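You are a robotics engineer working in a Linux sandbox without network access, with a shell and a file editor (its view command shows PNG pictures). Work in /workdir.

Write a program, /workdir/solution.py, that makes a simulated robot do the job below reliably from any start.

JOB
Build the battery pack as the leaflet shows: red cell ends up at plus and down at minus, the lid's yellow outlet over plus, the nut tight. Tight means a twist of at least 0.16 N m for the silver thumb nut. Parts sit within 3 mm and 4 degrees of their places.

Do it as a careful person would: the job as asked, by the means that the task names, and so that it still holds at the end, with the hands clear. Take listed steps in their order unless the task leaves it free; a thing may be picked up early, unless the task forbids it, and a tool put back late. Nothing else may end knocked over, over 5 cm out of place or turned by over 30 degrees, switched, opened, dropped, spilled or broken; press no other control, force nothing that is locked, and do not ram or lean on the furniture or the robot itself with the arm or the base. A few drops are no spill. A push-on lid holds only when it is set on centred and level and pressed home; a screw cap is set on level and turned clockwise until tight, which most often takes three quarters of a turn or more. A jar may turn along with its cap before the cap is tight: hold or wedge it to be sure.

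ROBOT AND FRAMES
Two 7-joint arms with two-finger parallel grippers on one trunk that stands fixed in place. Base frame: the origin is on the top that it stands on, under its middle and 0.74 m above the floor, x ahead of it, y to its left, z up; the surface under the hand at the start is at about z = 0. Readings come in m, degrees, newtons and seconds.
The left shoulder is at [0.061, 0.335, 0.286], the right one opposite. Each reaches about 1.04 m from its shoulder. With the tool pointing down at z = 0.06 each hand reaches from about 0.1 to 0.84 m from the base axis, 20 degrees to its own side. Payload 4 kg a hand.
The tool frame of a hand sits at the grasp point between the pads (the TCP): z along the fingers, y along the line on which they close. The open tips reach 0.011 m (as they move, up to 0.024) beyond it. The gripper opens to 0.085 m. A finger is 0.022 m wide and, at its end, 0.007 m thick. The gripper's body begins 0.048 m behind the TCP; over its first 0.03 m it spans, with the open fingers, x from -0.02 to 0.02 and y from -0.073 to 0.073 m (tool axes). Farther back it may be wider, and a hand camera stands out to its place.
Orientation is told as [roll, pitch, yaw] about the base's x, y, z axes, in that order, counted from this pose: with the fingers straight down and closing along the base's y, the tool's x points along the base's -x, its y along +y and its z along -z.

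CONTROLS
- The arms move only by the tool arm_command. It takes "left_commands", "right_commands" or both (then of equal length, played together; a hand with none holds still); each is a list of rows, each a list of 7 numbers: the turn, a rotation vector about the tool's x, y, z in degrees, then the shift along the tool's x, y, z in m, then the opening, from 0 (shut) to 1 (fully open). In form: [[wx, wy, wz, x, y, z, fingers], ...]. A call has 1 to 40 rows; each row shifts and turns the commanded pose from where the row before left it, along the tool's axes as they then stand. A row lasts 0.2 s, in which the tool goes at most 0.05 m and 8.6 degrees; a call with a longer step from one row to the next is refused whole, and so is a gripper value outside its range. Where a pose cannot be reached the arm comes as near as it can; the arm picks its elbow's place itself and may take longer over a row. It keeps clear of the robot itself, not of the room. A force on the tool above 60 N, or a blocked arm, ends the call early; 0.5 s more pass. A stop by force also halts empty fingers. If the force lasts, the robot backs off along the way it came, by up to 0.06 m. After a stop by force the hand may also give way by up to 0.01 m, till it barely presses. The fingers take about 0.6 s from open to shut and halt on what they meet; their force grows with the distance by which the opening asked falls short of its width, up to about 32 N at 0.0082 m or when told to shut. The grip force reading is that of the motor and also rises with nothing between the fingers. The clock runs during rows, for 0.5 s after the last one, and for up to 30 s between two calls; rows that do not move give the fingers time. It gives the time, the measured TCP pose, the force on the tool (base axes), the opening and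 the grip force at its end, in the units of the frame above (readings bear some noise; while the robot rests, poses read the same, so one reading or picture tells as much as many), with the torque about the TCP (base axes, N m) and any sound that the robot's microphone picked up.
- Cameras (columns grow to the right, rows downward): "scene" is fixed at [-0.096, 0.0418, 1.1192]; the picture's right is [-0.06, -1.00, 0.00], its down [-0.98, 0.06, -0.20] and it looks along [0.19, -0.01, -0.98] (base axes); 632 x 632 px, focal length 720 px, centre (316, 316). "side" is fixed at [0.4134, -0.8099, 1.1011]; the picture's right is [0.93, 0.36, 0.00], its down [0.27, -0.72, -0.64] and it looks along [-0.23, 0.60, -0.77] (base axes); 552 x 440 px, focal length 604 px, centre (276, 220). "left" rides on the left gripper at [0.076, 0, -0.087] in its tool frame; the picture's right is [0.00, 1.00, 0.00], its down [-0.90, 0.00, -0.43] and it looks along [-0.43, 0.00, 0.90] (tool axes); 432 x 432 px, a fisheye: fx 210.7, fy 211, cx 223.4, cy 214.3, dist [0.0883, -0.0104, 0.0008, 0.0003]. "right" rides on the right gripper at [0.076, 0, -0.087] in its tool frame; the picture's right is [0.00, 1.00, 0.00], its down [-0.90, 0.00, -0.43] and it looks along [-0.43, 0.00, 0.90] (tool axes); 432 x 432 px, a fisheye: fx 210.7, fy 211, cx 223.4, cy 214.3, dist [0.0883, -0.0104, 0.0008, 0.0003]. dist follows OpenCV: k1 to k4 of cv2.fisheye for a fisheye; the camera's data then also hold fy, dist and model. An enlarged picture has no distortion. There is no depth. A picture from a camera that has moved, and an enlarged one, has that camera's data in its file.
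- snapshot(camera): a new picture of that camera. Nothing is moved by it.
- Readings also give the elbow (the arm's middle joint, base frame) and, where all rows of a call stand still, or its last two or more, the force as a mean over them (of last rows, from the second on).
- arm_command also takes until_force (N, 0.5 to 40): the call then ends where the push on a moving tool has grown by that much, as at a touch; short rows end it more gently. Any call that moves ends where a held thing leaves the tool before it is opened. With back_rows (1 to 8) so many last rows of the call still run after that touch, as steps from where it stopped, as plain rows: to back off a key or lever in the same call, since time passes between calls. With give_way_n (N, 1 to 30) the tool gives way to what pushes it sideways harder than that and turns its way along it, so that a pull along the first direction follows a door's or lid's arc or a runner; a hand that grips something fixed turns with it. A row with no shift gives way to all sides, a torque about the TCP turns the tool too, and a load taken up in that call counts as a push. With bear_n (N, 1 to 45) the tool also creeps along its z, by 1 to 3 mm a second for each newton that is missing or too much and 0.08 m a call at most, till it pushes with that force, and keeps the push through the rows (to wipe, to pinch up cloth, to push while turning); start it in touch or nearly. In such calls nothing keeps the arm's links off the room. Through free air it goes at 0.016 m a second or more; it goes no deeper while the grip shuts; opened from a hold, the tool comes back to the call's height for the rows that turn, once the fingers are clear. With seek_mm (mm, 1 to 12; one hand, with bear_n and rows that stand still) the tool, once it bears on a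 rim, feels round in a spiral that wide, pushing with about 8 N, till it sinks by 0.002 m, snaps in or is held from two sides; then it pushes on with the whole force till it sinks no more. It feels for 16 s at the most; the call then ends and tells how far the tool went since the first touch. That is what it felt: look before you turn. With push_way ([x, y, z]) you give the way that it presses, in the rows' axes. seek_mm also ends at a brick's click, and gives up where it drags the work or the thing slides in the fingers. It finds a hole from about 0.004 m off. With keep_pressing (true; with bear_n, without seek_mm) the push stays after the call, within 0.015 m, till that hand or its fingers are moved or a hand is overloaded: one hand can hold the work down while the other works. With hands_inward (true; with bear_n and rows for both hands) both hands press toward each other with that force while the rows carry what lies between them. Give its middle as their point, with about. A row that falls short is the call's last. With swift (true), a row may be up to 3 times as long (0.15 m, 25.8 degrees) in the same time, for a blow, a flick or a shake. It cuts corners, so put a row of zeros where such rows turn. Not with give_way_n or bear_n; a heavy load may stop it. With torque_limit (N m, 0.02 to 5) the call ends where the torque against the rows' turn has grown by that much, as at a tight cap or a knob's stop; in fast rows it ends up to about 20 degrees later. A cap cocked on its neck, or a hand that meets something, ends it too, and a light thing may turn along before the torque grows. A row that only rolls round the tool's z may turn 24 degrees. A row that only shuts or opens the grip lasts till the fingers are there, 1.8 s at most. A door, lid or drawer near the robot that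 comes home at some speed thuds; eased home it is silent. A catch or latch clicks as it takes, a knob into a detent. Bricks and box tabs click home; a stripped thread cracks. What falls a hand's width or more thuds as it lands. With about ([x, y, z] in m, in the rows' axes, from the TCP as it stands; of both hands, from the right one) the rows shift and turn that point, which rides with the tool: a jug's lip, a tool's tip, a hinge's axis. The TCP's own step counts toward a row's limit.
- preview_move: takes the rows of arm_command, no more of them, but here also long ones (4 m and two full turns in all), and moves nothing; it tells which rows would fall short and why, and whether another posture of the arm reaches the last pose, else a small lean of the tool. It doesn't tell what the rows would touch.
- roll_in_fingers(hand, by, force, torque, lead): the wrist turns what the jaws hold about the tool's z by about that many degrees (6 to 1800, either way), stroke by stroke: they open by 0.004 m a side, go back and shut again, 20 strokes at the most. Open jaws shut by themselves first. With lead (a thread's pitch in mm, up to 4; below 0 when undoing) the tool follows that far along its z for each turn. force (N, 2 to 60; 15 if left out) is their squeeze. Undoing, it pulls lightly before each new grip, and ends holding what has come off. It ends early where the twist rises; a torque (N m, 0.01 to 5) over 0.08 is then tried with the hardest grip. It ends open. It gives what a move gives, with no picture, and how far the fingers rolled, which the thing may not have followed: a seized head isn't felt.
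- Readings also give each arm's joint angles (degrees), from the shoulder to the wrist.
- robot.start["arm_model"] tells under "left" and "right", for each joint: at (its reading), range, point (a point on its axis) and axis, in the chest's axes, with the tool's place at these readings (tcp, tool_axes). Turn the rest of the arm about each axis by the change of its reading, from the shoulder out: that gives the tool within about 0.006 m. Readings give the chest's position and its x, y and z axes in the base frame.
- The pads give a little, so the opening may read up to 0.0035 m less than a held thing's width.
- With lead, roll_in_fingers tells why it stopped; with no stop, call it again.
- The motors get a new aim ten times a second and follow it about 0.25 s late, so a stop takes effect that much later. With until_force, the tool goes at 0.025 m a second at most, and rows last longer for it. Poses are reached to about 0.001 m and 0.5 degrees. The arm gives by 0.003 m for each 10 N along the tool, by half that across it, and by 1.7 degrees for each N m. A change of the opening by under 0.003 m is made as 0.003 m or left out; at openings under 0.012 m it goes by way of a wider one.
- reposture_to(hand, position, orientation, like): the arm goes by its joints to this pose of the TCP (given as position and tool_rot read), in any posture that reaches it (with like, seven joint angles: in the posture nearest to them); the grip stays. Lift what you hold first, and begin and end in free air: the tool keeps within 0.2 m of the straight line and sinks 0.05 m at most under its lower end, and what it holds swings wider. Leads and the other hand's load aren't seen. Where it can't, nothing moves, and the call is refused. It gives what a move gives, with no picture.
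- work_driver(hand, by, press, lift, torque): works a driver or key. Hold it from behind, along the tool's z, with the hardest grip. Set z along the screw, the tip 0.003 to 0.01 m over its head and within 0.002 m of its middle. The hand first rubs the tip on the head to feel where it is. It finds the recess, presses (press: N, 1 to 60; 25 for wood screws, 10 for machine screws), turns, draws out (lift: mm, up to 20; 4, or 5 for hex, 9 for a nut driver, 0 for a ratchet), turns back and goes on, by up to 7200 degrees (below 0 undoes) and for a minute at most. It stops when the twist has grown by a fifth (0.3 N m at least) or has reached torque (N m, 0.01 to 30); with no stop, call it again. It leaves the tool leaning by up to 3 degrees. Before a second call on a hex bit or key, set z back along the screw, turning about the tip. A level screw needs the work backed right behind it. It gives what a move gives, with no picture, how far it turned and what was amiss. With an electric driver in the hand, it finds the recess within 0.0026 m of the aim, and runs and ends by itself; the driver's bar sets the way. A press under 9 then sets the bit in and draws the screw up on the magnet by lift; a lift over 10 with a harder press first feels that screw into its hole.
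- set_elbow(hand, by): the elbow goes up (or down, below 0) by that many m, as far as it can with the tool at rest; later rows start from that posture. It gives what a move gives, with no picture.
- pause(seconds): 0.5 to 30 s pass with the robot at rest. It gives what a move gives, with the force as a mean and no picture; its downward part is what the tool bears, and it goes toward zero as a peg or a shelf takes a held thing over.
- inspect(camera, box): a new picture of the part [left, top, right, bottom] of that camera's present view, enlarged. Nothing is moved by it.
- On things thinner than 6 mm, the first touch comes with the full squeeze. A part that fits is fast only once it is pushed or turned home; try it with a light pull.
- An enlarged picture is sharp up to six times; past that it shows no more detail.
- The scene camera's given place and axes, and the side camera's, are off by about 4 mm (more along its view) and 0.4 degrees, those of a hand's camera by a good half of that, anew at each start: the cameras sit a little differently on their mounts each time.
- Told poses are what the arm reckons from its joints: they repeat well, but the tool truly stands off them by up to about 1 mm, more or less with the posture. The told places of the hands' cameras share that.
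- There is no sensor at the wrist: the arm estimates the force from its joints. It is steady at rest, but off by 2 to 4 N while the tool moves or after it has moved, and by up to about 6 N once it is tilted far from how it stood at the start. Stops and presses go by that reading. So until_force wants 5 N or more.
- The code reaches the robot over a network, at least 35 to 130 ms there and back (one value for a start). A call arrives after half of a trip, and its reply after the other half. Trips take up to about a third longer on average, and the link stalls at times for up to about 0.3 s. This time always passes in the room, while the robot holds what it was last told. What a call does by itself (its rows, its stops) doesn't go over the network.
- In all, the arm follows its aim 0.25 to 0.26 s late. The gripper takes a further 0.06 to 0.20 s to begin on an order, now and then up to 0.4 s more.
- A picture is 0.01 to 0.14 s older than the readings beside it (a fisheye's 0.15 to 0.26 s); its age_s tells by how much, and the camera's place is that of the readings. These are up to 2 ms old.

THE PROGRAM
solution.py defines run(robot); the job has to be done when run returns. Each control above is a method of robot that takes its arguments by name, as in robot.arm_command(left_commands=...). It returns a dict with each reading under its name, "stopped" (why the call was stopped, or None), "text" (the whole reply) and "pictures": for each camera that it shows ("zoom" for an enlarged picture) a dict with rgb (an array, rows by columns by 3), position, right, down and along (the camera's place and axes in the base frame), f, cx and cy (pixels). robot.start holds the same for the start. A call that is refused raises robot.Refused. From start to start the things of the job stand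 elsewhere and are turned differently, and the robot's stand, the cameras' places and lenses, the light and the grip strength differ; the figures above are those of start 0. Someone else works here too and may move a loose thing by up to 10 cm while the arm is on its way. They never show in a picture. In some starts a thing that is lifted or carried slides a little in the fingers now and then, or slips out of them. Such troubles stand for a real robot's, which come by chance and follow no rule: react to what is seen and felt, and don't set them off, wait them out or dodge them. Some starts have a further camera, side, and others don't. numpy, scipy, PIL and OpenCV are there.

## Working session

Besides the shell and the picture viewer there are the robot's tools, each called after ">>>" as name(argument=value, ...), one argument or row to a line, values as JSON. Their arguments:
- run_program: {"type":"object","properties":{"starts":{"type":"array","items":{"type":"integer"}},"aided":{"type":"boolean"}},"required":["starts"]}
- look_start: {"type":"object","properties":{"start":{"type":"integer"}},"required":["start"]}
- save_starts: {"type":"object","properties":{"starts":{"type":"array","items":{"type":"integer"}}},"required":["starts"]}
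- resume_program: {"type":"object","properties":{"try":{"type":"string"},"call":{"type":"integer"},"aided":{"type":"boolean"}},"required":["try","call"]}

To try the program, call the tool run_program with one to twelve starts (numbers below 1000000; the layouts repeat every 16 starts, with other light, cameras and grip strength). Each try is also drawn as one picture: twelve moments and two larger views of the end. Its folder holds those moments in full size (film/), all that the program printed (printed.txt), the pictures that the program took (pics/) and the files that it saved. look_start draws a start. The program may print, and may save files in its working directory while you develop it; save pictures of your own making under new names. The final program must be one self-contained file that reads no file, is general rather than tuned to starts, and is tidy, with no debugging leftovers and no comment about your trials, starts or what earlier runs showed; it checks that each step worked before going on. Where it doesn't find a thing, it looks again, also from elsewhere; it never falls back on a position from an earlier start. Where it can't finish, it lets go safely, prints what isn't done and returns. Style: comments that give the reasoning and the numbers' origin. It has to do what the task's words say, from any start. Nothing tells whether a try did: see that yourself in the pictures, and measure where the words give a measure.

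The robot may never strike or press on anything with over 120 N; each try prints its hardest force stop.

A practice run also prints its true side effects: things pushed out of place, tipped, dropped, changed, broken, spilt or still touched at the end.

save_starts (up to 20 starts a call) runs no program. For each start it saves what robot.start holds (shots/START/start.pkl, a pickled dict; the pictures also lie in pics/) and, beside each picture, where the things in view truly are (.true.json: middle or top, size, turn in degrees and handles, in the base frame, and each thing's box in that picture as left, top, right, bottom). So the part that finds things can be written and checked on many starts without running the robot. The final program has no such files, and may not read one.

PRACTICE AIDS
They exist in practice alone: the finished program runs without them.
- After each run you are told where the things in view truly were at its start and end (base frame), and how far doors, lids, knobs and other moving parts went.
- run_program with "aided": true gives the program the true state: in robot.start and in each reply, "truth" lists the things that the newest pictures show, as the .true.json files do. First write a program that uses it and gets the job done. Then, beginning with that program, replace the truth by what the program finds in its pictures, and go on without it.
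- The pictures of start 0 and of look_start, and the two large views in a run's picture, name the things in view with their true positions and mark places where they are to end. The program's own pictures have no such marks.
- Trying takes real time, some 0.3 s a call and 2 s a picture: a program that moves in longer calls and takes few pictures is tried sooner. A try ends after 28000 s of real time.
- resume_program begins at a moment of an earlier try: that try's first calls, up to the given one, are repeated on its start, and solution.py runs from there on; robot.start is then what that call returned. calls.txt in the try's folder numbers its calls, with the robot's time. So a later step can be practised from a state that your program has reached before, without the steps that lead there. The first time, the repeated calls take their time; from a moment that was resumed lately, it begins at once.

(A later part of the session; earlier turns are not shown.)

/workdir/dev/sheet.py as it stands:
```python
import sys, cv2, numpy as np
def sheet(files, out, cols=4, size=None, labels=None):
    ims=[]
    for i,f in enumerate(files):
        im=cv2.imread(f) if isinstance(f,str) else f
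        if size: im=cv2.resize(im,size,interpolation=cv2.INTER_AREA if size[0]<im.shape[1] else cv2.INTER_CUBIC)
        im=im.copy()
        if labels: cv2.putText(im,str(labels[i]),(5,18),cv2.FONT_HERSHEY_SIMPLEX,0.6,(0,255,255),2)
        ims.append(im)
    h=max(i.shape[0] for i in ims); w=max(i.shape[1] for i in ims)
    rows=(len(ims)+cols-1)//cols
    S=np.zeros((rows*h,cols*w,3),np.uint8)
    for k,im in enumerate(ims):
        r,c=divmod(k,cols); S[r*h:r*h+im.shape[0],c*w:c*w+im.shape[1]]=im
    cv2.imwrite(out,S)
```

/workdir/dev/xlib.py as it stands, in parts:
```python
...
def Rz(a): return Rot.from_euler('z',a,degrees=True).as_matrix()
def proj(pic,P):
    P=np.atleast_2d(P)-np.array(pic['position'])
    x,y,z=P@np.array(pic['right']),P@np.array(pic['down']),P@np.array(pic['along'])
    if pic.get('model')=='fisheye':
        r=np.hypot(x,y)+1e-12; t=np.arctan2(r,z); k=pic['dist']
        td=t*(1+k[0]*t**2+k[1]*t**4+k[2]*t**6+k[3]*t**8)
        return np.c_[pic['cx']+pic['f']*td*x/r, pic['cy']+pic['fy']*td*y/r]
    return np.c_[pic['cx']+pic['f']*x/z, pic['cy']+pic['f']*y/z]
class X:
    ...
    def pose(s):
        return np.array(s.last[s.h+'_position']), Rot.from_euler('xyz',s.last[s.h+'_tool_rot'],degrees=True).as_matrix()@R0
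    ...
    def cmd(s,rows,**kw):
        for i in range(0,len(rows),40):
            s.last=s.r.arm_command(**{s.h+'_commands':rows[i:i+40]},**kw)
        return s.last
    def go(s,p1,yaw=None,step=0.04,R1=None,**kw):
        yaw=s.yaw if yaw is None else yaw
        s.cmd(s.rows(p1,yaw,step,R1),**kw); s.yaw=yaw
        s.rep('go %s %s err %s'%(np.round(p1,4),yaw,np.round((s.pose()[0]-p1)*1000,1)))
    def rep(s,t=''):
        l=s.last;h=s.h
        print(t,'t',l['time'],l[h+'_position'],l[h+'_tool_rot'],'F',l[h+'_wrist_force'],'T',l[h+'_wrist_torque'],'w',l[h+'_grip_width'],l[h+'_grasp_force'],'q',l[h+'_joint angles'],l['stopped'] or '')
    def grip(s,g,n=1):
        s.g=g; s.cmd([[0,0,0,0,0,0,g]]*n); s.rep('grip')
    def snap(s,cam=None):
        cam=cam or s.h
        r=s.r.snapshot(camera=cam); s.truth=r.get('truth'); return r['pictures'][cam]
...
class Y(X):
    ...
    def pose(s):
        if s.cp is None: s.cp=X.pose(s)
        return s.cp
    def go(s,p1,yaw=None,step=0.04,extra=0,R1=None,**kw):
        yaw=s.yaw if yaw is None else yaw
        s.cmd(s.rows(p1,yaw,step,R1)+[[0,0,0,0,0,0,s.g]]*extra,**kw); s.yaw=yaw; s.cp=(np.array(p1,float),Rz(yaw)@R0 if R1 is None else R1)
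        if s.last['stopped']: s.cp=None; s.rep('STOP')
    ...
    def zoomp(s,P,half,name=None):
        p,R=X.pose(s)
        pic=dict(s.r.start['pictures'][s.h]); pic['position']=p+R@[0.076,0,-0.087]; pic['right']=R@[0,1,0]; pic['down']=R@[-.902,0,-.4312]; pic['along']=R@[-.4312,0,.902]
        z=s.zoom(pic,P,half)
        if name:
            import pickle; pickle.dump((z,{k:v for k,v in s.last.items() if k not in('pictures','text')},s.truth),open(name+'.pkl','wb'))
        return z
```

```bash
cd /workdir; cat > dev/geo.py <<'E'
import sys,glob,pickle; sys.path.insert(0,'/workdir/dev')
from xlib import *
from scipy.optimize import least_squares
from scipy.ndimage import map_coordinates, gaussian_filter
def cam(pic,c):
    A=np.array([pic['right'],pic['down'],pic['along']]); u,_,v=np.linalg.svd(A); A=u@v
    q=dict(pic); q['position']=np.array(pic['position'])+c[:3]@A
    B=Rot.from_rotvec(c[3:6]).as_matrix().T@A
    q['right'],q['down'],q['along']=B; return q
def circ(cx,cy,z,r,n=24):
    a=(np.arange(n)+.5)*2*np.pi/n; N=np.c_[np.cos(a),np.sin(a),0*a]
    return np.array([cx,cy,z])+r*N,N
def find(ch,pic,P,N,w,sign):
    uv=proj(pic,P); T=np.cross([0,0,1],N); t=proj(pic,P+1e-4*T)-uv; t/=np.linalg.norm(t,axis=1)[:,None]
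    n=np.c_[t[:,1],-t[:,0]]; n*=np.sign(((proj(pic,P+1e-4*N)-uv)*n).sum(1))[:,None]
    s=np.arange(-w-1,w+1.01,.25)
    prof=0
    for k in (-1.5,0,1.5):
        q=uv[:,None]+s[None,:,None]*n[:,None]+k*t[:,None]
        prof=prof+map_coordinates(ch,[q[...,1],q[...,0]],order=3,prefilter=False,mode='nearest')/3
    g=(prof[:,4:]-prof[:,:-4])*sign; s=s[2:-2]
    i=g[:,1:-1].argmax(1)+1; r=np.arange(len(i)); a,b,c=g[r,i-1],g[r,i],g[r,i+1]
    d=s[i]+.25*np.clip(.5*(a-c)/(a-2*b+c-1e-9),-1,1)
    return uv+d[:,None]*n,n,b
def shell(g):
    a,b,r,hl,hw,dz=g
    Ps,Ns,S=[],[],[]
    for x in(-b,-a,a,b):
        P,N=circ(x,0,-dz,r); Ps+=[P];Ns+=[N];S+=[1]*len(P)
    for s in(-1,1):
        t=np.linspace(-.05,.05,20); Ps+=[np.c_[t,0*t+s*hw,0*t]];Ns+=[np.tile([0,s,0],(20,1))];S+=[-1]*20
        t=np.linspace(-.009,.009,8); Ps+=[np.c_[0*t+s*hl,t,0*t]];Ns+=[np.tile([s,0,0],(8,1))];S+=[-1]*8
    return np.vstack(Ps),np.vstack(Ns).astype(float),np.array(S)
if __name__=='__main__':
  for d in sys.argv[1:]:
    D=[pickle.load(open(f,'rb')) for f in sorted(glob.glob(d+'/shell*.pkl'))]
    c=[t for t in D[0][2] if t['name']=='white pack shell'][0]['centre']
    x=np.r_[c[0],c[1],0.034,-np.pi/2, np.zeros(6), 0.0175,0.042,0.0108,0.0565,0.014,0.001]
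    chs=[gaussian_filter(z['rgb'].min(2).astype(float),.5) for z,_,_ in D]
    def world(x,o=np.zeros(3)):
        P,N,S=shell(x[10:16]); R=Rz(np.degrees(x[3])); return P@R.T+x[:3]+o,N@R.T,S
    off=np.zeros((len(D),3))
    for w in(14,10,6,4,3,2,2):
        obs=[]
        for (z,_,_),ch,o in zip(D,chs,off):
            P,N,S=world(x,o); q=cam(z,x[4:10]); uv,n,b=find(ch,q,P,N,w,S[:,None])
            ok=(b>6)&((S>0)|(((q['position']-P)*N).sum(1)<0))
            obs.append((uv,n,ok))
        def res(x,off=np.zeros_like(off)):
            return np.concatenate([(((proj(cam(z,x[4:10]),world(x,o)[0])-uv)*n).sum(1))[ok] for (z,_,_),(uv,n,ok),o in zip(D,obs,off)])
        x0=x.copy()
        x=least_squares(lambda x:np.r_[res(x),x[4:7]/.003*.3,x[7:10]/.004*.3,(x[15]-.001)/.001*.3],x,loss='cauchy',f_scale=max(.5,w/5),x_scale=.001).x
    print(d,'pose',np.round(x[:3]*1000,2),np.round(np.degrees(x[3]),2),'cam',np.round(x[4:7]*1000,2),np.round(np.degrees(x[7:10]),2),'geo',np.round(x[10:]*1000,2),'mad',np.median(abs(res(x))))
    for k,((z,l,_),(uv,n,ok)) in enumerate(zip(D,obs)):
        f=lambda o:(((proj(cam(z,x[4:10]),world(x+np.r_[0,0,0,o[3],np.zeros(12)],o[:3])[0])-uv)*n).sum(1))[ok]
        r=least_squares(f,np.zeros(4),loss='cauchy',f_scale=.3,x_scale=.001)
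        print(k,l['right_tool_rot'][2],l['right_position'][2],np.round(r.x[:3]*1000,2),round(np.degrees(r.x[3]),2),'mad %.2f'%np.median(abs(r.fun)),ok.sum())
    pickle.dump(x,open(d+'/fit.pk','wb'))
E
python3 dev/geo.py runs/005_start7 runs/005_start13
```

```text
runs/005_start7 pose [298.92  19.45  14.53] -89.94 cam [  2.92 -10.31  13.52] [-0.19 -0.21  0.08] geo [17.51 41.98 10.76 56.59 14.18  1.35] mad 0.26737777555099385
0 0.1 0.2 [0.08 0.05 0.42] 0.04 mad 0.09 131
1 -90.0 0.2 [0.01 0.07 0.21] -0.01 mad 0.10 143
2 -179.9 0.1997 [-0.01 -0.1   0.03] -0.03 mad 0.12 131
3 90.0 0.2002 [ 0.21 -0.12 -0.52] -0.0 mad 0.08 143
4 90.0 0.1199 [-0.03  0.21 -0.36] 0.01 mad 0.09 139
5 134.9 0.1196 [-0.07  0.3  -0.45] -0.04 mad 0.14 121
6 -179.9 0.1201 [-0.07  0.03 -0.27] -0.01 mad 0.14 131
7 -135.1 0.1195 [-0.28  0.02 -0.11] -0.05 mad 0.12 127
8 -90.0 0.1199 [ 0.04  0.08 -0.08] -0.02 mad 0.16 141
9 -45.2 0.1192 [0.03 0.19 0.08] -0.04 mad 0.12 119
10 0.0 0.1199 [0.06 0.21 0.15] 0.04 mad 0.10 130
11 0.0 0.1204 [-0.03  0.09  0.02] -0.01 mad 0.09 132
12 -89.9 0.1196 [-0.25 -0.13 -0.12] -0.03 mad 0.13 150
13 -179.9 0.1201 [ 0.05 -0.08 -0.01] -0.01 mad 0.13 132
14 89.9 0.1199 [ 0.01  0.   -0.04] -0.02 mad 0.09 150
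runs/005_start13 pose [299.1  -79.93  37.92] -90.07 cam [-0.66  0.01 -4.31] [ 0.02 -0.14 -0.07] geo [17.49 41.97 10.72 56.62 14.16  1.33] mad 0.26173891333760957
0 0.0 0.2005 [0.11 0.14 0.29] -0.05 mad 0.07 131
1 -89.8 0.1999 [-0.05 -0.02  0.01] -0.03 mad 0.11 140
2 -180.0 0.1998 [ 0.19 -0.23  0.18] 0.04 mad 0.12 131
3 90.1 0.2001 [ 0.11 -0.1   0.27] -0.01 mad 0.08 142
4 90.1 0.1201 [-0.1   0.17 -0.07] -0.03 mad 0.10 138
5 135.0 0.1203 [ 0.15 -0.04  0.06] -0.02 mad 0.12 128
6 -180.0 0.1201 [-0.18 -0.02 -0.19] -0.02 mad 0.11 131
7 -135.2 0.1203 [-0.12 -0.1  -0.14] -0.02 mad 0.09 127
8 -90.0 0.1199 [-0.16 -0.14 -0.13] -0.05 mad 0.10 140
9 -45.0 0.12 [-0.07  0.16  0.32] -0.06 mad 0.11 127
10 0.2 0.1204 [-0.05  0.12 -0.37] -0.01 mad 0.10 131
11 0.2 0.1199 [ 0.05  0.2  -0.05] -0.0 mad 0.07 131
12 -89.7 0.1205 [ 0.02 -0.   -0.16] -0.03 mad 0.13 150
13 -179.8 0.12 [0.06 0.02 0.03] 0.01 mad 0.12 130
14 90.0 0.1202 [0.15 0.03 0.07] -0.01 mad 0.13 150
```

```bash
cd /workdir; cat > dev/geo2.py <<'E'
from geo import *
from sheet import *
d='runs/005_start13'; x=pickle.load(open(d+'/fit.pk','rb'))
# slide along tool z so that the top is at 0.034
dz=0.034-x[2]; x[2]+=dz; x[4:7]+=-dz*np.array([0,-.4312,.902]); print(x[4:7])
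pickle.dump(x,open(d+'/fit2.pk','wb'))
def draw(im,q,P,k,col=(0,255,255)):
    for u in proj(q,P): cv2.circle(im,tuple(int(round(v)) for v in (u+.5)*k-.5),1,col,-1)
ims=[]
for f in sorted(glob.glob(d+'/post*.pkl'))+[d+'/shell11.pkl']:
    z,l,_=pickle.load(open(f,'rb')); q=cam(z,x[4:10]); k=2
    im=cv2.resize(z['rgb'][:,:,::-1],None,fx=k,fy=k,interpolation=cv2.INTER_CUBIC)
    for h,r in ((.094,.0022),(.084,.003),(.060,.0045),(.034,.0045)): draw(im,q,circ(x[0],x[1],h,r,16)[0],k)
    for s in(-1,1):
        for t in(-1,1): draw(im,q,circ(x[0]+s*.0175,x[1]+t*.0685,.004,.004,12)[0],k)
    ims.append(im[:,200:664] if 'post' in f else im)
cv2.imwrite('view/a.png',np.hstack(ims))
ims=[]
for n in ('fing10','fing05','fing02','fing00','nut90','nut180','spacer180','lid180'):
    z,l,_=pickle.load(open(d+'/'+n+'.pkl','rb')); ims.append(z['rgb'][:,:,::-1])
sheet(ims,'view/b.png',4)
E
cd dev; sed -i "s#d='runs#d='/workdir/runs#; s#'view/#'/workdir/view/#g" geo2.py; python3 geo2.py
```

```text
[-0.0006568  -0.00167744 -0.00076563]
```

View /workdir/view/a.png

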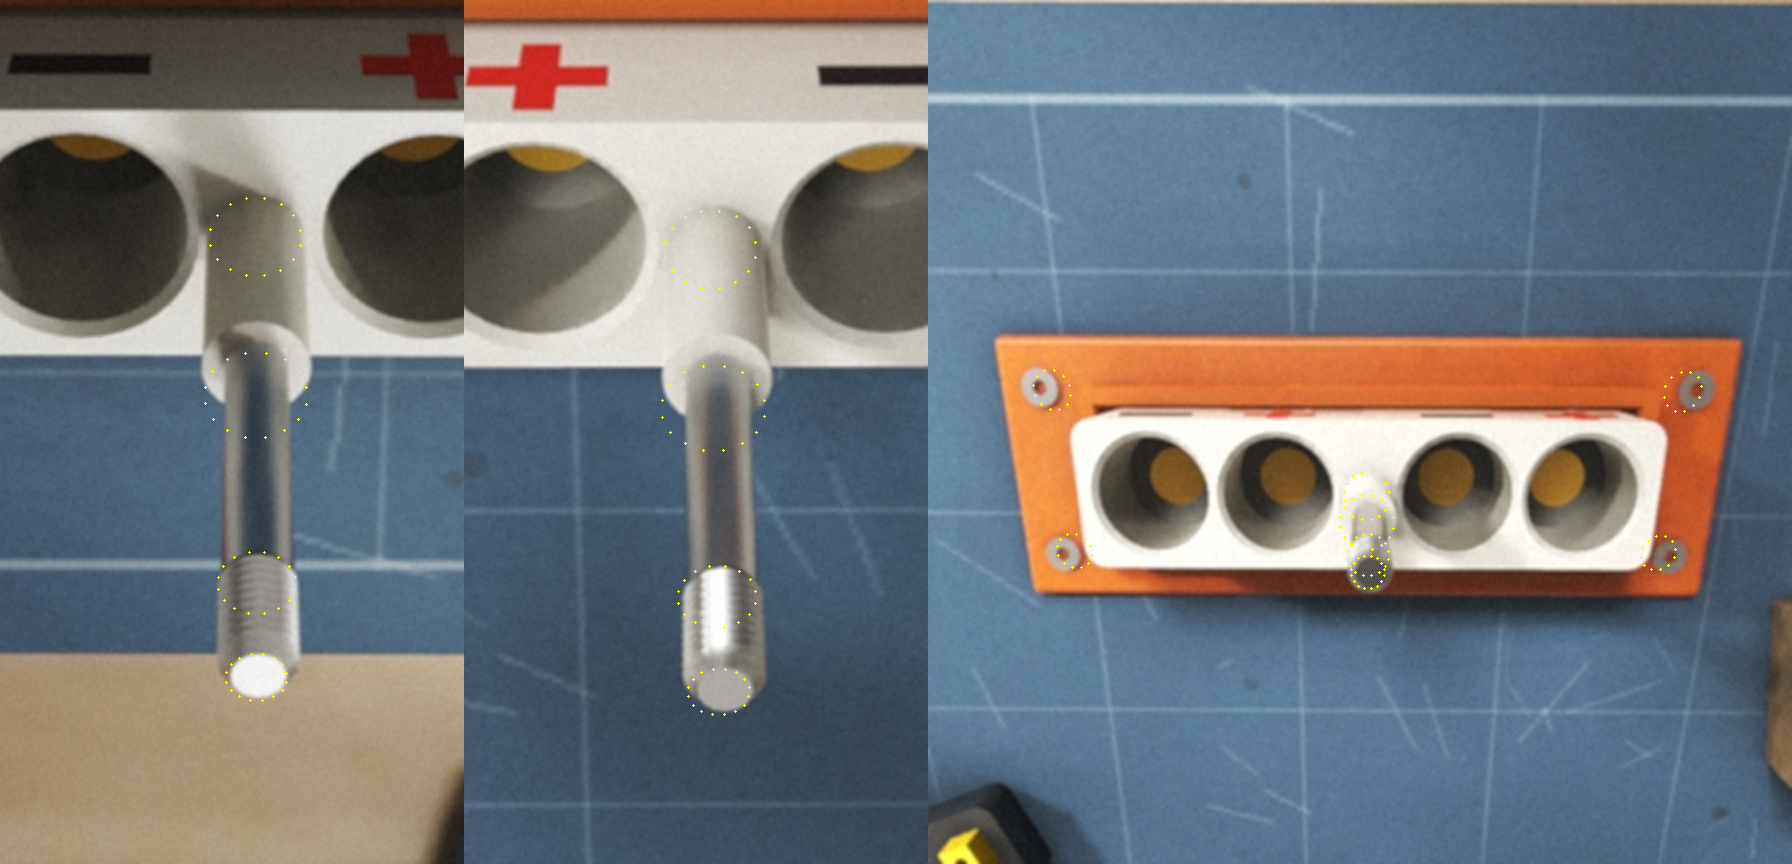

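View /workdir/view/b.png

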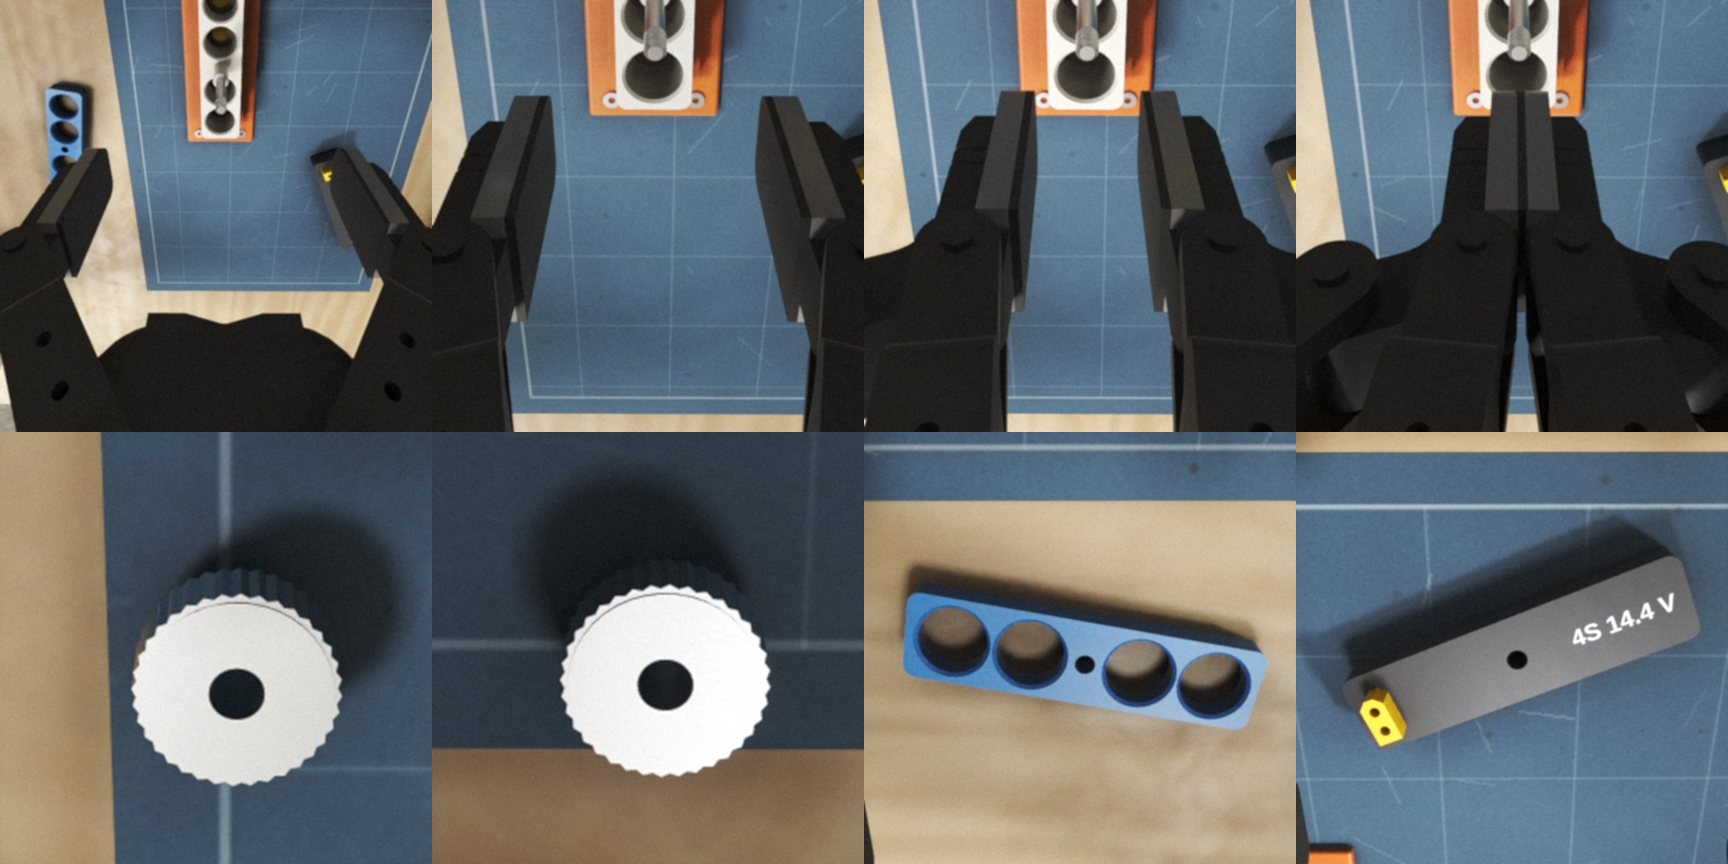

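```bash
cd /workdir
cat > solution.py <<'E'
import sys; sys.path.insert(0,'/workdir/dev')
from xlib import *
def run(robot):
    L=Y(robot,'left'); L.go([0.35,0.45,0.35])
    x=Y(robot); x.last=L.last
    def things(n):
        x.snap('scene'); return [t for t in x.truth if t['name']==n]
    c=np.array(things('white pack shell')[0]['centre'])
    x.go([c[0],c[1],0.25],-90)
    for k,yaw in enumerate((-180,-90,0)):
        x.go([c[0],c[1],0.12],yaw,extra=4); x.zoomp([c[0],c[1],0.034],0.075,'shell%02d'%k)
    def down(p,yaw,f=8):
        x.go(p,yaw,step=0.005,until_force=f); x.rep('down')
    for k,(dy,tilt) in enumerate(((0.042,0),(0.0175,180),(-0.0175,0),(-0.042,180))):
        t=[t for t in things('green cell') if abs(t['tilt']-tilt)<5 and np.hypot(t['centre'][0]-c[0],(t['centre'][1]-c[1])/4)>0.012][0]
        q=np.array(t['centre']); top=q[2]+0.035
        x.go([*x.pose()[0][:2],0.18]); x.g=0.55
        x.go([q[0],q[1],0.18],-90); x.go([q[0],q[1],0.125],-90,extra=4); x.zoomp([q[0],q[1],top-0.02],0.04,'cellon%d'%k)
        x.go([q[0],q[1],top-0.008],-90,step=0.02); x.grip(0)
        x.go([q[0],q[1],0.18],-90,step=0.025); x.go([c[0],c[1]+dy,0.18],-90)
        x.go([c[0],c[1]+dy,0.105],-90,step=0.025,extra=4); p,R=x.pose(); x.zoomp(p+[0,0,-0.02],0.045,'cellin%d'%k)
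        down([c[0],c[1]+dy,0.06],-90); x.grip(0.45)
        x.go([c[0],c[1]+dy,0.13],-90,step=0.025)
    for n,zs in (('blue cell spacer',0.07),('black contact lid',0.08)):
        t=things(n)[0]; q=np.array(t['centre']); yaw=t['yaw']; 
        if n[2]=='u': yaw=-90+(yaw+90+90)%180-90
        else: yaw=-(-yaw%360)
        x.go([*x.pose()[0][:2],0.16]); x.g=0.55
        x.go([q[0],q[1],0.16],yaw); x.go([q[0],q[1],0.025],yaw,step=0.025); x.grip(0)
        x.go([q[0],q[1],0.16],yaw,step=0.025); x.go([c[0],c[1],0.16],-90)
        x.go([c[0],c[1],0.125],-90,step=0.025,extra=4); p,R=x.pose(); x.zoomp(p+[0,0.015,-0.015],0.065,n.split()[-1]+'in')
        down([c[0],c[1],zs],-90); x.grip(0.5)
        x.go([c[0],c[1],0.14],-90,step=0.025,extra=4); x.zoomp(c+[0,0,0.03],0.07,n.split()[-1]+'placed')
        print(things(n))
    t=things('silver thumb nut')[0]; q=np.array(t['centre'])
    x.go([q[0],q[1],0.16],-180); x.go([q[0],q[1],0.028],-180,step=0.025); x.grip(0)
    x.go([q[0],q[1],0.16],-180,step=0.025); x.go([c[0],c[1],0.16],-180)
    x.go([c[0],c[1],0.13],-180,step=0.025,extra=4); p,R=x.pose(); x.zoomp(p+[0,0,-0.02],0.03,'nutin')
    down([c[0],c[1],0.11],-180,6)
    print(things('silver thumb nut'))
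    for i in range(3):
        r=robot.roll_in_fingers(hand='right',by=1440,force=20,torque=0.25,lead=1.0); x.last=r; x.cp=None
        print([l for l in r['text'].split('\n') if not l.startswith(('left','chest'))]); print(things('silver thumb nut'))
        break
    x.g=0.6; x.cmd([[0,0,0,0,0,0,.6]]+[[0,0,0,0,0,-0.02,.6]]*3)
    x.cp=None; x.zoomp(c+[0,0,0.03],0.07,'end')
E
```

```text
(no output)
```

>>> run_program(
  starts=[13],
  aided=true,
)

```text
start 13: the program ran to its end; ended at 139 s after 107 calls; force stops 0; side effects: none; picture: runs/006_start13/film.png
truly, at the start (base frame, m): green cell middle [0.144, 0.108, 0.035], turned -31.0 degrees; green cell middle [0.325, 0.18, 0.041], turned 99.0 degrees; green cell middle [0.34, 0.089, 0.041], turned 99.0 degrees; green cell middle [0.347, 0.044, 0.041], turned 99.0 degrees; blue cell spacer middle [0.166, -0.164, 0.006], turned -101.0 degrees; black contact lid middle [0.413, -0.225, 0.011], turned -68.0 degrees; silver thumb nut middle [0.23, 0.072, 0.008], turned -132.0 degrees; leaflet middle [0.618, -0.164, 0.133], turned -95.0 degrees; wooden cell rack middle [0.336, 0.112, 0.015], turned -81.0 degrees; white pack shell middle [0.299, -0.08, 0.049], turned -90.0 degrees; wound stator middle [0.279, 0.43, 0.016], turned -90.0 degrees
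truly, at the end (base frame, m): green cell middle [0.298, -0.038, 0.043], turned -32.0 degrees; green cell middle [0.299, -0.062, 0.043], turned 100.0 degrees; green cell middle [0.299, -0.098, 0.043], turned 100.0 degrees; green cell middle [0.299, -0.122, 0.043], turned 100.0 degrees; blue cell spacer middle [0.166, -0.164, 0.006], turned -101.0 degrees; black contact lid middle [0.413, -0.225, 0.011], turned -68.0 degrees; silver thumb nut middle [0.23, 0.072, 0.008], turned -132.0 degrees; white pack shell middle [0.299, -0.08, 0.049], turned -90.0 degrees; wooden cell rack middle [0.335, 0.111, 0.015], turned -81.0 degrees; wound stator middle [0.279, 0.43, 0.016], turned -90.0 degrees; leaflet middle [0.618, -0.164, 0.133], turned -95.0 degrees; leaflet middle [0.588, 0.54, 0.133], turned -90.0 degrees
 as the tool got
grip t 87.2 [0.2993, -0.1221, 0.0697] [-0.2, 0.1, -90.1] F [1.1, -0.2, -0.3] T [0.12, 0.04, 0.16] w 0.0389 0.0 q [22.0, 28.6, -24.4, 128.3, 24.7, 27.6, 24.0] 
grip t 93.3 [0.1659, -0.1633, 0.1068] [0.1, 0.0, -100.9] F [0.2, -0.4, -0.2] T [0.17, -0.06, 0.14] w 0.0 24.6 q [12.3, 15.9, -53.3, 145.0, 28.0, 28.2, -10.5] 
down t 101.5 [0.2993, -0.0794, 0.1517] [0.0, 0.1, -90.2] F [0.8, -0.9, -0.1] T [0.15, 0.21, 0.12] w 0.0 24.4 q [8.5, 26.0, -50.2, 117.0, 26.6, 48.8, 15.9] 
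grip t 102.7 [0.2993, -0.0795, 0.1518] [0.0, 0.1, -90.2] F [0.8, -1.1, 0.1] T [0.17, 0.2, 0.12] w 0.0421 0.1 q [8.5, 26.0, -50.3, 117.0, 26.6, 48.7, 15.9] 
[{'name': 'blue cell spacer', 'centre': [0.166, -0.164, 0.006], 'size': [0.113, 0.028, 0.011], 'yaw': -101.0, 'tilt': 0, 'foot_top_z': [0.0, 0.011]}]
grip t 110.4 [0.4129, -0.2247, 0.1067] [0.0, 0.1, -68.2] F [0.7, -0.1, -0.2] T [0.18, 0.04, 0.07] w 0.0 22.0 q [-18.1, 34.9, -49.2, 116.5, 37.3, 45.4, 58.3] 
down t 118.1 [0.2994, -0.0798, 0.1614] [0.0, 0.0, -90.0] F [-0.5, -1.3, 1.3] T [0.34, -0.19, 0.01] w 0.0 21.9 q [7.9, 24.8, -50.7, 116.2, 25.0, 50.2, 17.5] 
grip t 119.3 [0.2995, -0.0799, 0.1616] [0.1, 0.0, -90.0] F [-0.3, -1.2, 1.4] T [0.31, -0.15, 0.02] w 0.0429 0.0 q [7.9, 24.8, -50.7, 116.2, 25.0, 50.2, 17.5] 
[{'name': 'black contact lid', 'centre': [0.413, -0.225, 0.011], 'size': [0.113, 0.028, 0.022], 'yaw': -68.0, 'tilt': 0, 'foot_top_z': [0.0, 0.022]}]
grip t 127.7 [0.2302, 0.0723, 0.1096] [0.2, 0.0, -179.9] F [1.1, 0.7, 0.9] T [0.03, 0.11, 0.17] w 0.0 27.0 q [48.8, 34.5, -26.8, 103.9, 20.7, 46.6, -85.9] 
down t 134.9 [0.2991, -0.0797, 0.1918] [0.0, 0.0, -179.9] F [1.4, 0.7, -0.1] T [-0.03, 0.1, 0.07] w 0.0 27.3 q [21.7, 16.2, -30.2, 113.7, 10.2, 52.7, -57.0] 
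[{'name': 'silver thumb nut', 'centre': [0.23, 0.072, 0.008], 'size': [0.025, 0.025, 0.016], 'yaw': -132.0, 'tilt': 0, 'foot_top_z': [0.0, 0.016]}]
['time: 137.0', 'right_position: [0.2993, -0.0797, 0.1918]', 'right_tool_rot: [0.0, 0.0, -179.9]', 'right_wrist_force: [1.5, 1.0, -0.2]', 'right_mean force: [1.53, 0.89, -0.12]', 'right_wrist_torque: [-0.07, 0.13, 0.07]', 'right_grip_width: 0.0', 'right_grasp_force: 27.0', 'right_joint angles: [21.7, 16.1, -30.2, 113.7, 10.2, 52.6, -57.0]', 'right_elbow: [0.1678, -0.294, 0.6909]', 'fingers rolled: 0.0', 'strokes: 0', 'stopped: the jaws are shut, and hold nothing']
[{'name': 'silver thumb nut', 'centre': [0.23, 0.072, 0.008], 'size': [0.025, 0.025, 0.016], 'yaw': -132.0, 'tilt': 0, 'foot_top_z': [0.0, 0.016]}]
```

```bash
cd /workdir; grep -v '^STOP' runs/006*/printed.txt | sed 's/ q \[[^]]*\]//' | cut -c1-900 | head -24
```

```text
grip t 25.2 [0.1436, 0.1078, 0.0623] [0.2, 0.0, -90.1] F [2.3, -0.4, 1.1] T [0.17, 0.33, 0.16] w 0.0208 34.5 
down t 33.0 [0.2988, -0.0377, 0.0719] [0.0, -0.2, -90.0] F [0.4, 0.3, 0.9] T [0.06, 0.08, 0.04] w 0.0208 34.0 stopped in row 9 (right hand): the force on the tool changed by as much as was asked; the commanded pose now lies on the row's line, as far along as the tool got
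grip t 33.9 [0.2988, -0.0377, 0.0718] [0.0, -0.2, -90.0] F [0.6, 0.3, 0.4] T [0.05, 0.08, 0.03] w 0.0389 0.1 
grip t 43.7 [0.3244, 0.1794, 0.0685] [-0.1, 0.3, -90.0] F [0.5, 0.3, -0.3] T [-0.08, -0.07, 0.14] w 0.0208 33.9 
down t 51.7 [0.299, -0.0627, 0.0704] [-0.1, 0.3, -89.9] F [0.6, -0.6, 1.8] T [0.26, 0.22, 0.05] w 0.0208 34.2 stopped in row 9 (right hand): the force on the tool changed by as much as was asked; the commanded pose now lies on the row's line, as far along as the tool got
grip t 52.8 [0.299, -0.0627, 0.0703] [-0.1, 0.3, -89.9] F [1.0, -0.4, 1.0] T [0.29, 0.2, 0.05] w 0.0389 0.0 
grip t 60.8 [0.3389, 0.0893, 0.0682] [0.2, -0.1, -89.9] F [1.9, 0.2, 2.0] T [0.15, 0.05, -0.02] w 0.0208 34.0 
down t 68.4 [0.2985, -0.0976, 0.07] [0.2, -0.2, -89.9] F [2.1, -0.4, 1.3] T [0.26, 0.3, 0.3] w 0.0208 34.2 stopped in row 9 (right hand): the force on the tool changed by as much as was asked; the commanded pose now lies on the row's line, as far along as the tool got
grip t 69.4 [0.2984, -0.0976, 0.0699] [0.2, -0.2, -89.9] F [1.8, -0.3, 0.7] T [0.26, 0.31, 0.3] w 0.0389 0.1 
grip t 78.7 [0.3465, 0.043, 0.0681] [-0.3, 0.2, -90.0] F [-0.1, 0.1, 0.8] T [0.11, -0.14, 0.21] w 0.0208 33.5 
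down t 86.2 [0.2994, -0.1221, 0.0698] [-0.2, 0.1, -90.1] F [0.8, -0.3, 1.0] T [0.11, 0.08, 0.16] w 0.0208 34.2 stopped in row 9 (right hand): the force on the tool changed by as much as was asked; the commanded pose now lies on the row's line, as far along as the tool got
grip t 87.2 [0.2993, -0.1221, 0.0697] [-0.2, 0.1, -90.1] F [1.1, -0.2, -0.3] T [0.12, 0.04, 0.16] w 0.0389 0.0 
grip t 93.3 [0.1659, -0.1633, 0.1068] [0.1, 0.0, -100.9] F [0.2, -0.4, -0.2] T [0.17, -0.06, 0.14] w 0.0 24.6 
down t 101.5 [0.2993, -0.0794, 0.1517] [0.0, 0.1, -90.2] F [0.8, -0.9, -0.1] T [0.15, 0.21, 0.12] w 0.0 24.4 
grip t 102.7 [0.2993, -0.0795, 0.1518] [0.0, 0.1, -90.2] F [0.8, -1.1, 0.1] T [0.17, 0.2, 0.12] w 0.0421 0.1 
[{'name': 'blue cell spacer', 'centre': [0.166, -0.164, 0.006], 'size': [0.113, 0.028, 0.011], 'yaw': -101.0, 'tilt': 0, 'foot_top_z': [0.0, 0.011]}]
grip t 110.4 [0.4129, -0.2247, 0.1067] [0.0, 0.1, -68.2] F [0.7, -0.1, -0.2] T [0.18, 0.04, 0.07] w 0.0 22.0 
down t 118.1 [0.2994, -0.0798, 0.1614] [0.0, 0.0, -90.0] F [-0.5, -1.3, 1.3] T [0.34, -0.19, 0.01] w 0.0 21.9 
grip t 119.3 [0.2995, -0.0799, 0.1616] [0.1, 0.0, -90.0] F [-0.3, -1.2, 1.4] T [0.31, -0.15, 0.02] w 0.0429 0.0 
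[{'name': 'black contact lid', 'centre': [0.413, -0.225, 0.011], 'size': [0.113, 0.028, 0.022], 'yaw': -68.0, 'tilt': 0, 'foot_top_z': [0.0, 0.022]}]
grip t 127.7 [0.2302, 0.0723, 0.1096] [0.2, 0.0, -179.9] F [1.1, 0.7, 0.9] T [0.03, 0.11, 0.17] w 0.0 27.0 
down t 134.9 [0.2991, -0.0797, 0.1918] [0.0, 0.0, -179.9] F [1.4, 0.7, -0.1] T [-0.03, 0.1, 0.07] w 0.0 27.3 
[{'name': 'silver thumb nut', 'centre': [0.23, 0.072, 0.008], 'size': [0.025, 0.025, 0.016], 'yaw': -132.0, 'tilt': 0, 'foot_top_z': [0.0, 0.016]}]
['time: 137.0', 'right_position: [0.2993, -0.0797, 0.1918]', 'right_tool_rot: [0.0, 0.0, -179.9]', 'right_wrist_force: [1.5, 1.0, -0.2]', 'right_mean force: [1.53, 0.89, -0.12]', 'right_wrist_torque: [-0.07, 0.13, 0.07]', 'right_grip_width: 0.0', 'right_grasp_force: 27.0', 'right_joint angles: [21.7, 16.1, -30.2, 113.7, 10.2, 52.6, -57.0]', 'right_elbow: [0.1678, -0.294, 0.6909]', 'fingers rolled: 0.0', 'strokes: 0', 'stopped: the jaws are shut, and hold nothing']
```

```bash
cd /workdir
sed -i 's/0.025\],yaw,step=0.025/0.0255],yaw,step=0.025/' solution.py
```

```text
(no output)
```

>>> run_program(
  starts=[5],
  aided=true,
)

```text
start 5: the program ran to its end; ended at 214 s after 107 calls; force stops 0; side effects: none; picture: runs/007_start5/film.png
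truly, at the start (base frame, m): green cell middle [0.279, 0.223, 0.035], turned 145.0 degrees; green cell middle [0.374, 0.072, 0.041], turned 89.0 degrees; green cell middle [0.311, 0.166, 0.035], turned 104.0 degrees; green cell middle [0.371, -0.066, 0.041], turned 89.0 degrees; blue cell spacer middle [0.311, -0.299, 0.006], turned -89.0 degrees; black contact lid middle [0.361, -0.164, 0.011], turned 72.0 degrees; silver thumb nut middle [0.212, 0.018, 0.008], turned -73.0 degrees; leaflet middle [0.602, -0.206, 0.133], turned -84.0 degrees; white pack shell middle [0.299, -0.08, 0.049], turned -90.0 degrees; leaflet middle [0.588, 0.54, 0.133], turned -90.0 degrees; wooden cell rack middle [0.373, 0.003, 0.015], turned -91.0 degrees; wound stator middle [0.279, 0.43, 0.016], turned -90.0 degrees
truly, at the end (base frame, m): green cell middle [0.299, -0.038, 0.043], turned 145.0 degrees; green cell middle [0.299, -0.063, 0.043], turned 89.0 degrees; green cell middle [0.299, -0.098, 0.043], turned 103.0 degrees; green cell middle [0.447, -0.01, 0.011], turned -93.0 degrees; blue cell spacer middle [0.299, -0.08, 0.062], turned -90.0 degrees; black contact lid middle [0.299, -0.08, 0.083], turned -90.0 degrees; silver thumb nut middle [0.299, -0.08, 0.097], turned 107.0 degrees; white pack shell middle [0.299, -0.08, 0.049], turned -90.0 degrees; wooden cell rack middle [0.372, 0.003, 0.015], turned -92.0 degrees; leaflet middle [0.605, -0.206, 0.133], turned -85.0 degrees; wound stator middle [0.279, 0.43, 0.016], turned -90.0 degrees; leaflet middle [0.588, 0.54, 0.133], turned -90.0 degrees
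-129.7] 
STOP t 130.3 [0.2987, -0.0795, 0.0968] [0.1, -0.2, -90.4] F [-1.0, 0.4, 0.2] T [0.01, -0.36, -0.2] w 0.028 23.8 q [21.9, 28.7, -32.8, 121.4, 25.9, 36.9, 16.9] stopped in row 7 (right hand): the force on the tool changed by as much as was asked; the commanded pose now lies on the row's line, as far along as the tool got
down t 130.3 [0.2987, -0.0795, 0.0968] [0.1, -0.2, -90.4] F [-1.0, 0.4, 0.2] T [0.01, -0.36, -0.2] w 0.028 23.8 q [21.9, 28.7, -32.8, 121.4, 25.9, 36.9, 16.9] stopped in row 7 (right hand): the force on the tool changed by as much as was asked; the commanded pose now lies on the row's line, as far along as the tool got
grip t 131.5 [0.2985, -0.0798, 0.0966] [0.1, -0.2, -90.4] F [-1.1, 0.0, -0.7] T [0.02, -0.34, -0.2] w 0.0424 0.0 q [21.9, 28.7, -32.8, 121.4, 26.0, 36.8, 16.9] 
[{'name': 'black contact lid', 'centre': [0.299, -0.08, 0.083], 'size': [0.113, 0.028, 0.022], 'yaw': -90.0, 'tilt': 0, 'foot_top_z': [0.072, 0.094]}]
grip t 140.7 [0.2115, 0.0181, 0.0291] [-0.3, 0.1, -180.0] F [-2.2, -0.5, 0.2] T [0.3, -0.39, 0.01] w 0.0244 23.4 q [59.6, 36.8, -9.2, 119.2, 13.4, 24.6, -79.2] 
STOP t 148.3 [0.2991, -0.0796, 0.1205] [-0.2, -0.1, -179.9] F [-2.1, 0.4, 1.3] T [-0.09, -0.33, -0.12] w 0.0244 24.0 q [35.8, 22.0, -13.0, 120.5, 7.6, 38.2, -53.7] stopped in row 4 (right hand): the force on the tool changed by as much as was asked; the commanded pose now lies on the row's line, as far along as the tool got
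down t 148.3 [0.2991, -0.0796, 0.1205] [-0.2, -0.1, -179.9] F [-2.1, 0.4, 1.3] T [-0.09, -0.33, -0.12] w 0.0244 24.0 q [35.8, 22.0, -13.0, 120.5, 7.6, 38.2, -53.7] stopped in row 4 (right hand): the force on the tool changed by as much as was asked; the commanded pose now lies on the row's line, as far along as the tool got
[{'name': 'silver thumb nut', 'centre': [0.299, -0.08, 0.1], 'size': [0.025, 0.025, 0.016], 'yaw': -74.0, 'tilt': 0, 'foot_top_z': [0.092, 0.108]}]
['time: 212.4', 'right_position: [0.2982, -0.0801, 0.1177]', 'right_tool_rot: [-0.2, -0.4, 0.7]', 'right_wrist_force: [-2.1, 0.4, -0.6]', 'right_mean force: [-2.1, 0.57, -0.56]', 'right_wrist_torque: [0.02, -0.52, -0.23]', 'right_grip_width: 0.0376', 'right_grasp_force: 0.1', 'right_joint angles: [95.8, 38.1, 72.8, 122.9, -46.2, 54.1, -175.4]', 'right_elbow: [0.043, -0.066, 0.6129]', 'fingers rolled: 900.0', 'strokes: 6']
[{'name': 'silver thumb nut', 'centre': [0.299, -0.08, 0.097], 'size': [0.025, 0.025, 0.016], 'yaw': 107.0, 'tilt': 0, 'foot_top_z': [0.089, 0.105]}]
```

```bash
cd /workdir; grep -v '^STOP' runs/007*/printed.txt | sed 's/ q \[[^]]*\]//' | cut -c1-260 | head -20; grep '^STOP' runs/007*/printed.txt | cut -c1-420 | grep -v 'as much as was'; cat > dev/pk.py <<'E'
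import sys,pickle; sys.path.insert(0,'/workdir/dev')
from sheet import *
d=sys.argv[1]; names=sys.argv[2:]
sheet([pickle.load(open(d+'/'+n+'.pkl','rb'))[0]['rgb'][:,:,::-1] for n in names],'/workdir/view/a.png',4,None,names)
E
python3 dev/pk.py runs/007_start5 cellon0 cellon1 cellon3 cellin0 cellin1 cellin3 spacerin spacerplaced lidin lidplaced nutin end
```

```text
grip t 25.8 [0.2794, 0.2232, 0.0621] [0.2, -0.1, -89.8] F [-2.6, -1.1, -0.3] T [0.3, -0.26, -0.26] w 0.0208 23.3 
down t 34.1 [0.2995, -0.0374, 0.0698] [0.1, -0.1, -89.8] F [-2.3, -0.4, 0.6] T [0.1, -0.27, -0.13] w 0.0208 23.7 stopped in row 9 (right hand): the force on the tool changed by as much as was asked; the commanded pose now lies on the row's line, as far along a
grip t 35.2 [0.2996, -0.0374, 0.0697] [0.1, -0.1, -89.8] F [-1.9, -0.4, -0.2] T [0.1, -0.3, -0.14] w 0.038 0.0 
grip t 43.7 [0.3741, 0.0713, 0.0679] [0.0, 0.0, -90.3] F [-2.3, 0.0, -0.5] T [0.22, -0.31, -0.12] w 0.0212 23.1 
down t 51.4 [0.2987, -0.0632, 0.0699] [0.0, 0.0, -90.3] F [-3.6, 0.3, 0.4] T [0.03, -0.39, -0.06] w 0.0212 24.0 stopped in row 9 (right hand): the force on the tool changed by as much as was asked; the commanded pose now lies on the row's line, as far along as
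grip t 52.6 [0.2987, -0.0632, 0.0699] [0.0, 0.0, -90.3] F [-3.3, 0.3, -0.1] T [0.06, -0.42, -0.08] w 0.038 0.0 
grip t 61.9 [0.3107, 0.1662, 0.062] [-0.1, 0.1, -89.8] F [-0.7, -1.1, -0.3] T [0.27, -0.15, -0.07] w 0.0208 23.9 
down t 70.2 [0.2997, -0.0969, 0.0698] [-0.1, 0.1, -89.8] F [-2.4, -0.6, 1.3] T [0.03, -0.14, -0.19] w 0.0208 23.6 stopped in row 9 (right hand): the force on the tool changed by as much as was asked; the commanded pose now lies on the row's line, as far along 
grip t 71.2 [0.2997, -0.0969, 0.0697] [-0.1, 0.1, -89.8] F [-2.1, -0.3, 0.5] T [0.04, -0.15, -0.18] w 0.038 0.1 
grip t 79.7 [0.3703, -0.0669, 0.068] [0.1, 0.2, -90.3] F [-2.5, 1.1, 0.4] T [0.03, -0.52, -0.21] w 0.0212 24.3 
down t 87.4 [0.2984, -0.1222, 0.0593] [-0.2, 0.1, -89.8] F [-1.4, 0.3, 1.0] T [0.0, -0.3, -0.12] w 0.0 19.3 
grip t 88.7 [0.2993, -0.1221, 0.0604] [-0.2, 0.1, -89.8] F [-1.8, 0.7, 0.7] T [-0.05, -0.28, -0.11] w 0.038 0.2 
grip t 95.8 [0.3106, -0.2988, 0.0258] [0.1, 0.0, -89.1] F [-2.7, -0.9, 1.5] T [0.14, -0.46, -0.1] w 0.028 23.8 
down t 105.1 [0.2995, -0.0801, 0.0818] [0.0, 0.0, -89.8] F [-2.5, 0.9, 1.1] T [-0.02, -0.14, -0.03] w 0.028 23.9 stopped in row 11 (right hand): the force on the tool changed by as much as was asked; the commanded pose now lies on the row's line, as far along 
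grip t 106.3 [0.2995, -0.0801, 0.0818] [0.0, 0.0, -89.8] F [-2.3, 0.6, 0.3] T [-0.01, -0.16, -0.04] w 0.0432 0.0 
[{'name': 'blue cell spacer', 'centre': [0.299, -0.08, 0.062], 'size': [0.113, 0.028, 0.011], 'yaw': -90.0, 'tilt': 0, 'foot_top_z': [0.056, 0.067]}]
grip t 118.8 [0.3599, -0.1637, 0.0252] [-0.1, 0.0, 71.8] F [-2.8, 0.7, 1.6] T [0.2, -0.34, -0.2] w 0.028 23.7 
down t 130.3 [0.2987, -0.0795, 0.0968] [0.1, -0.2, -90.4] F [-1.0, 0.4, 0.2] T [0.01, -0.36, -0.2] w 0.028 23.8 stopped in row 7 (right hand): the force on the tool changed by as much as was asked; the commanded pose now lies on the row's line, as far along as
grip t 131.5 [0.2985, -0.0798, 0.0966] [0.1, -0.2, -90.4] F [-1.1, 0.0, -0.7] T [0.02, -0.34, -0.2] w 0.0424 0.0 
[{'name': 'black contact lid', 'centre': [0.299, -0.08, 0.083], 'size': [0.113, 0.028, 0.022], 'yaw': -90.0, 'tilt': 0, 'foot_top_z': [0.072, 0.094]}]
STOP t 81.5 [0.3703, -0.0665, 0.1803] [0.1, 0.2, -90.3] F [-2.1, 0.6, 0.7] T [0.01, -0.22, -0.26] w 0.0 19.2 q [13.5, 26.2, -37.1, 104.3, 18.8, 55.5, 31.2] stopped in row 5 (right hand): the held thing left the tool; the commanded pose is now the measured one
```

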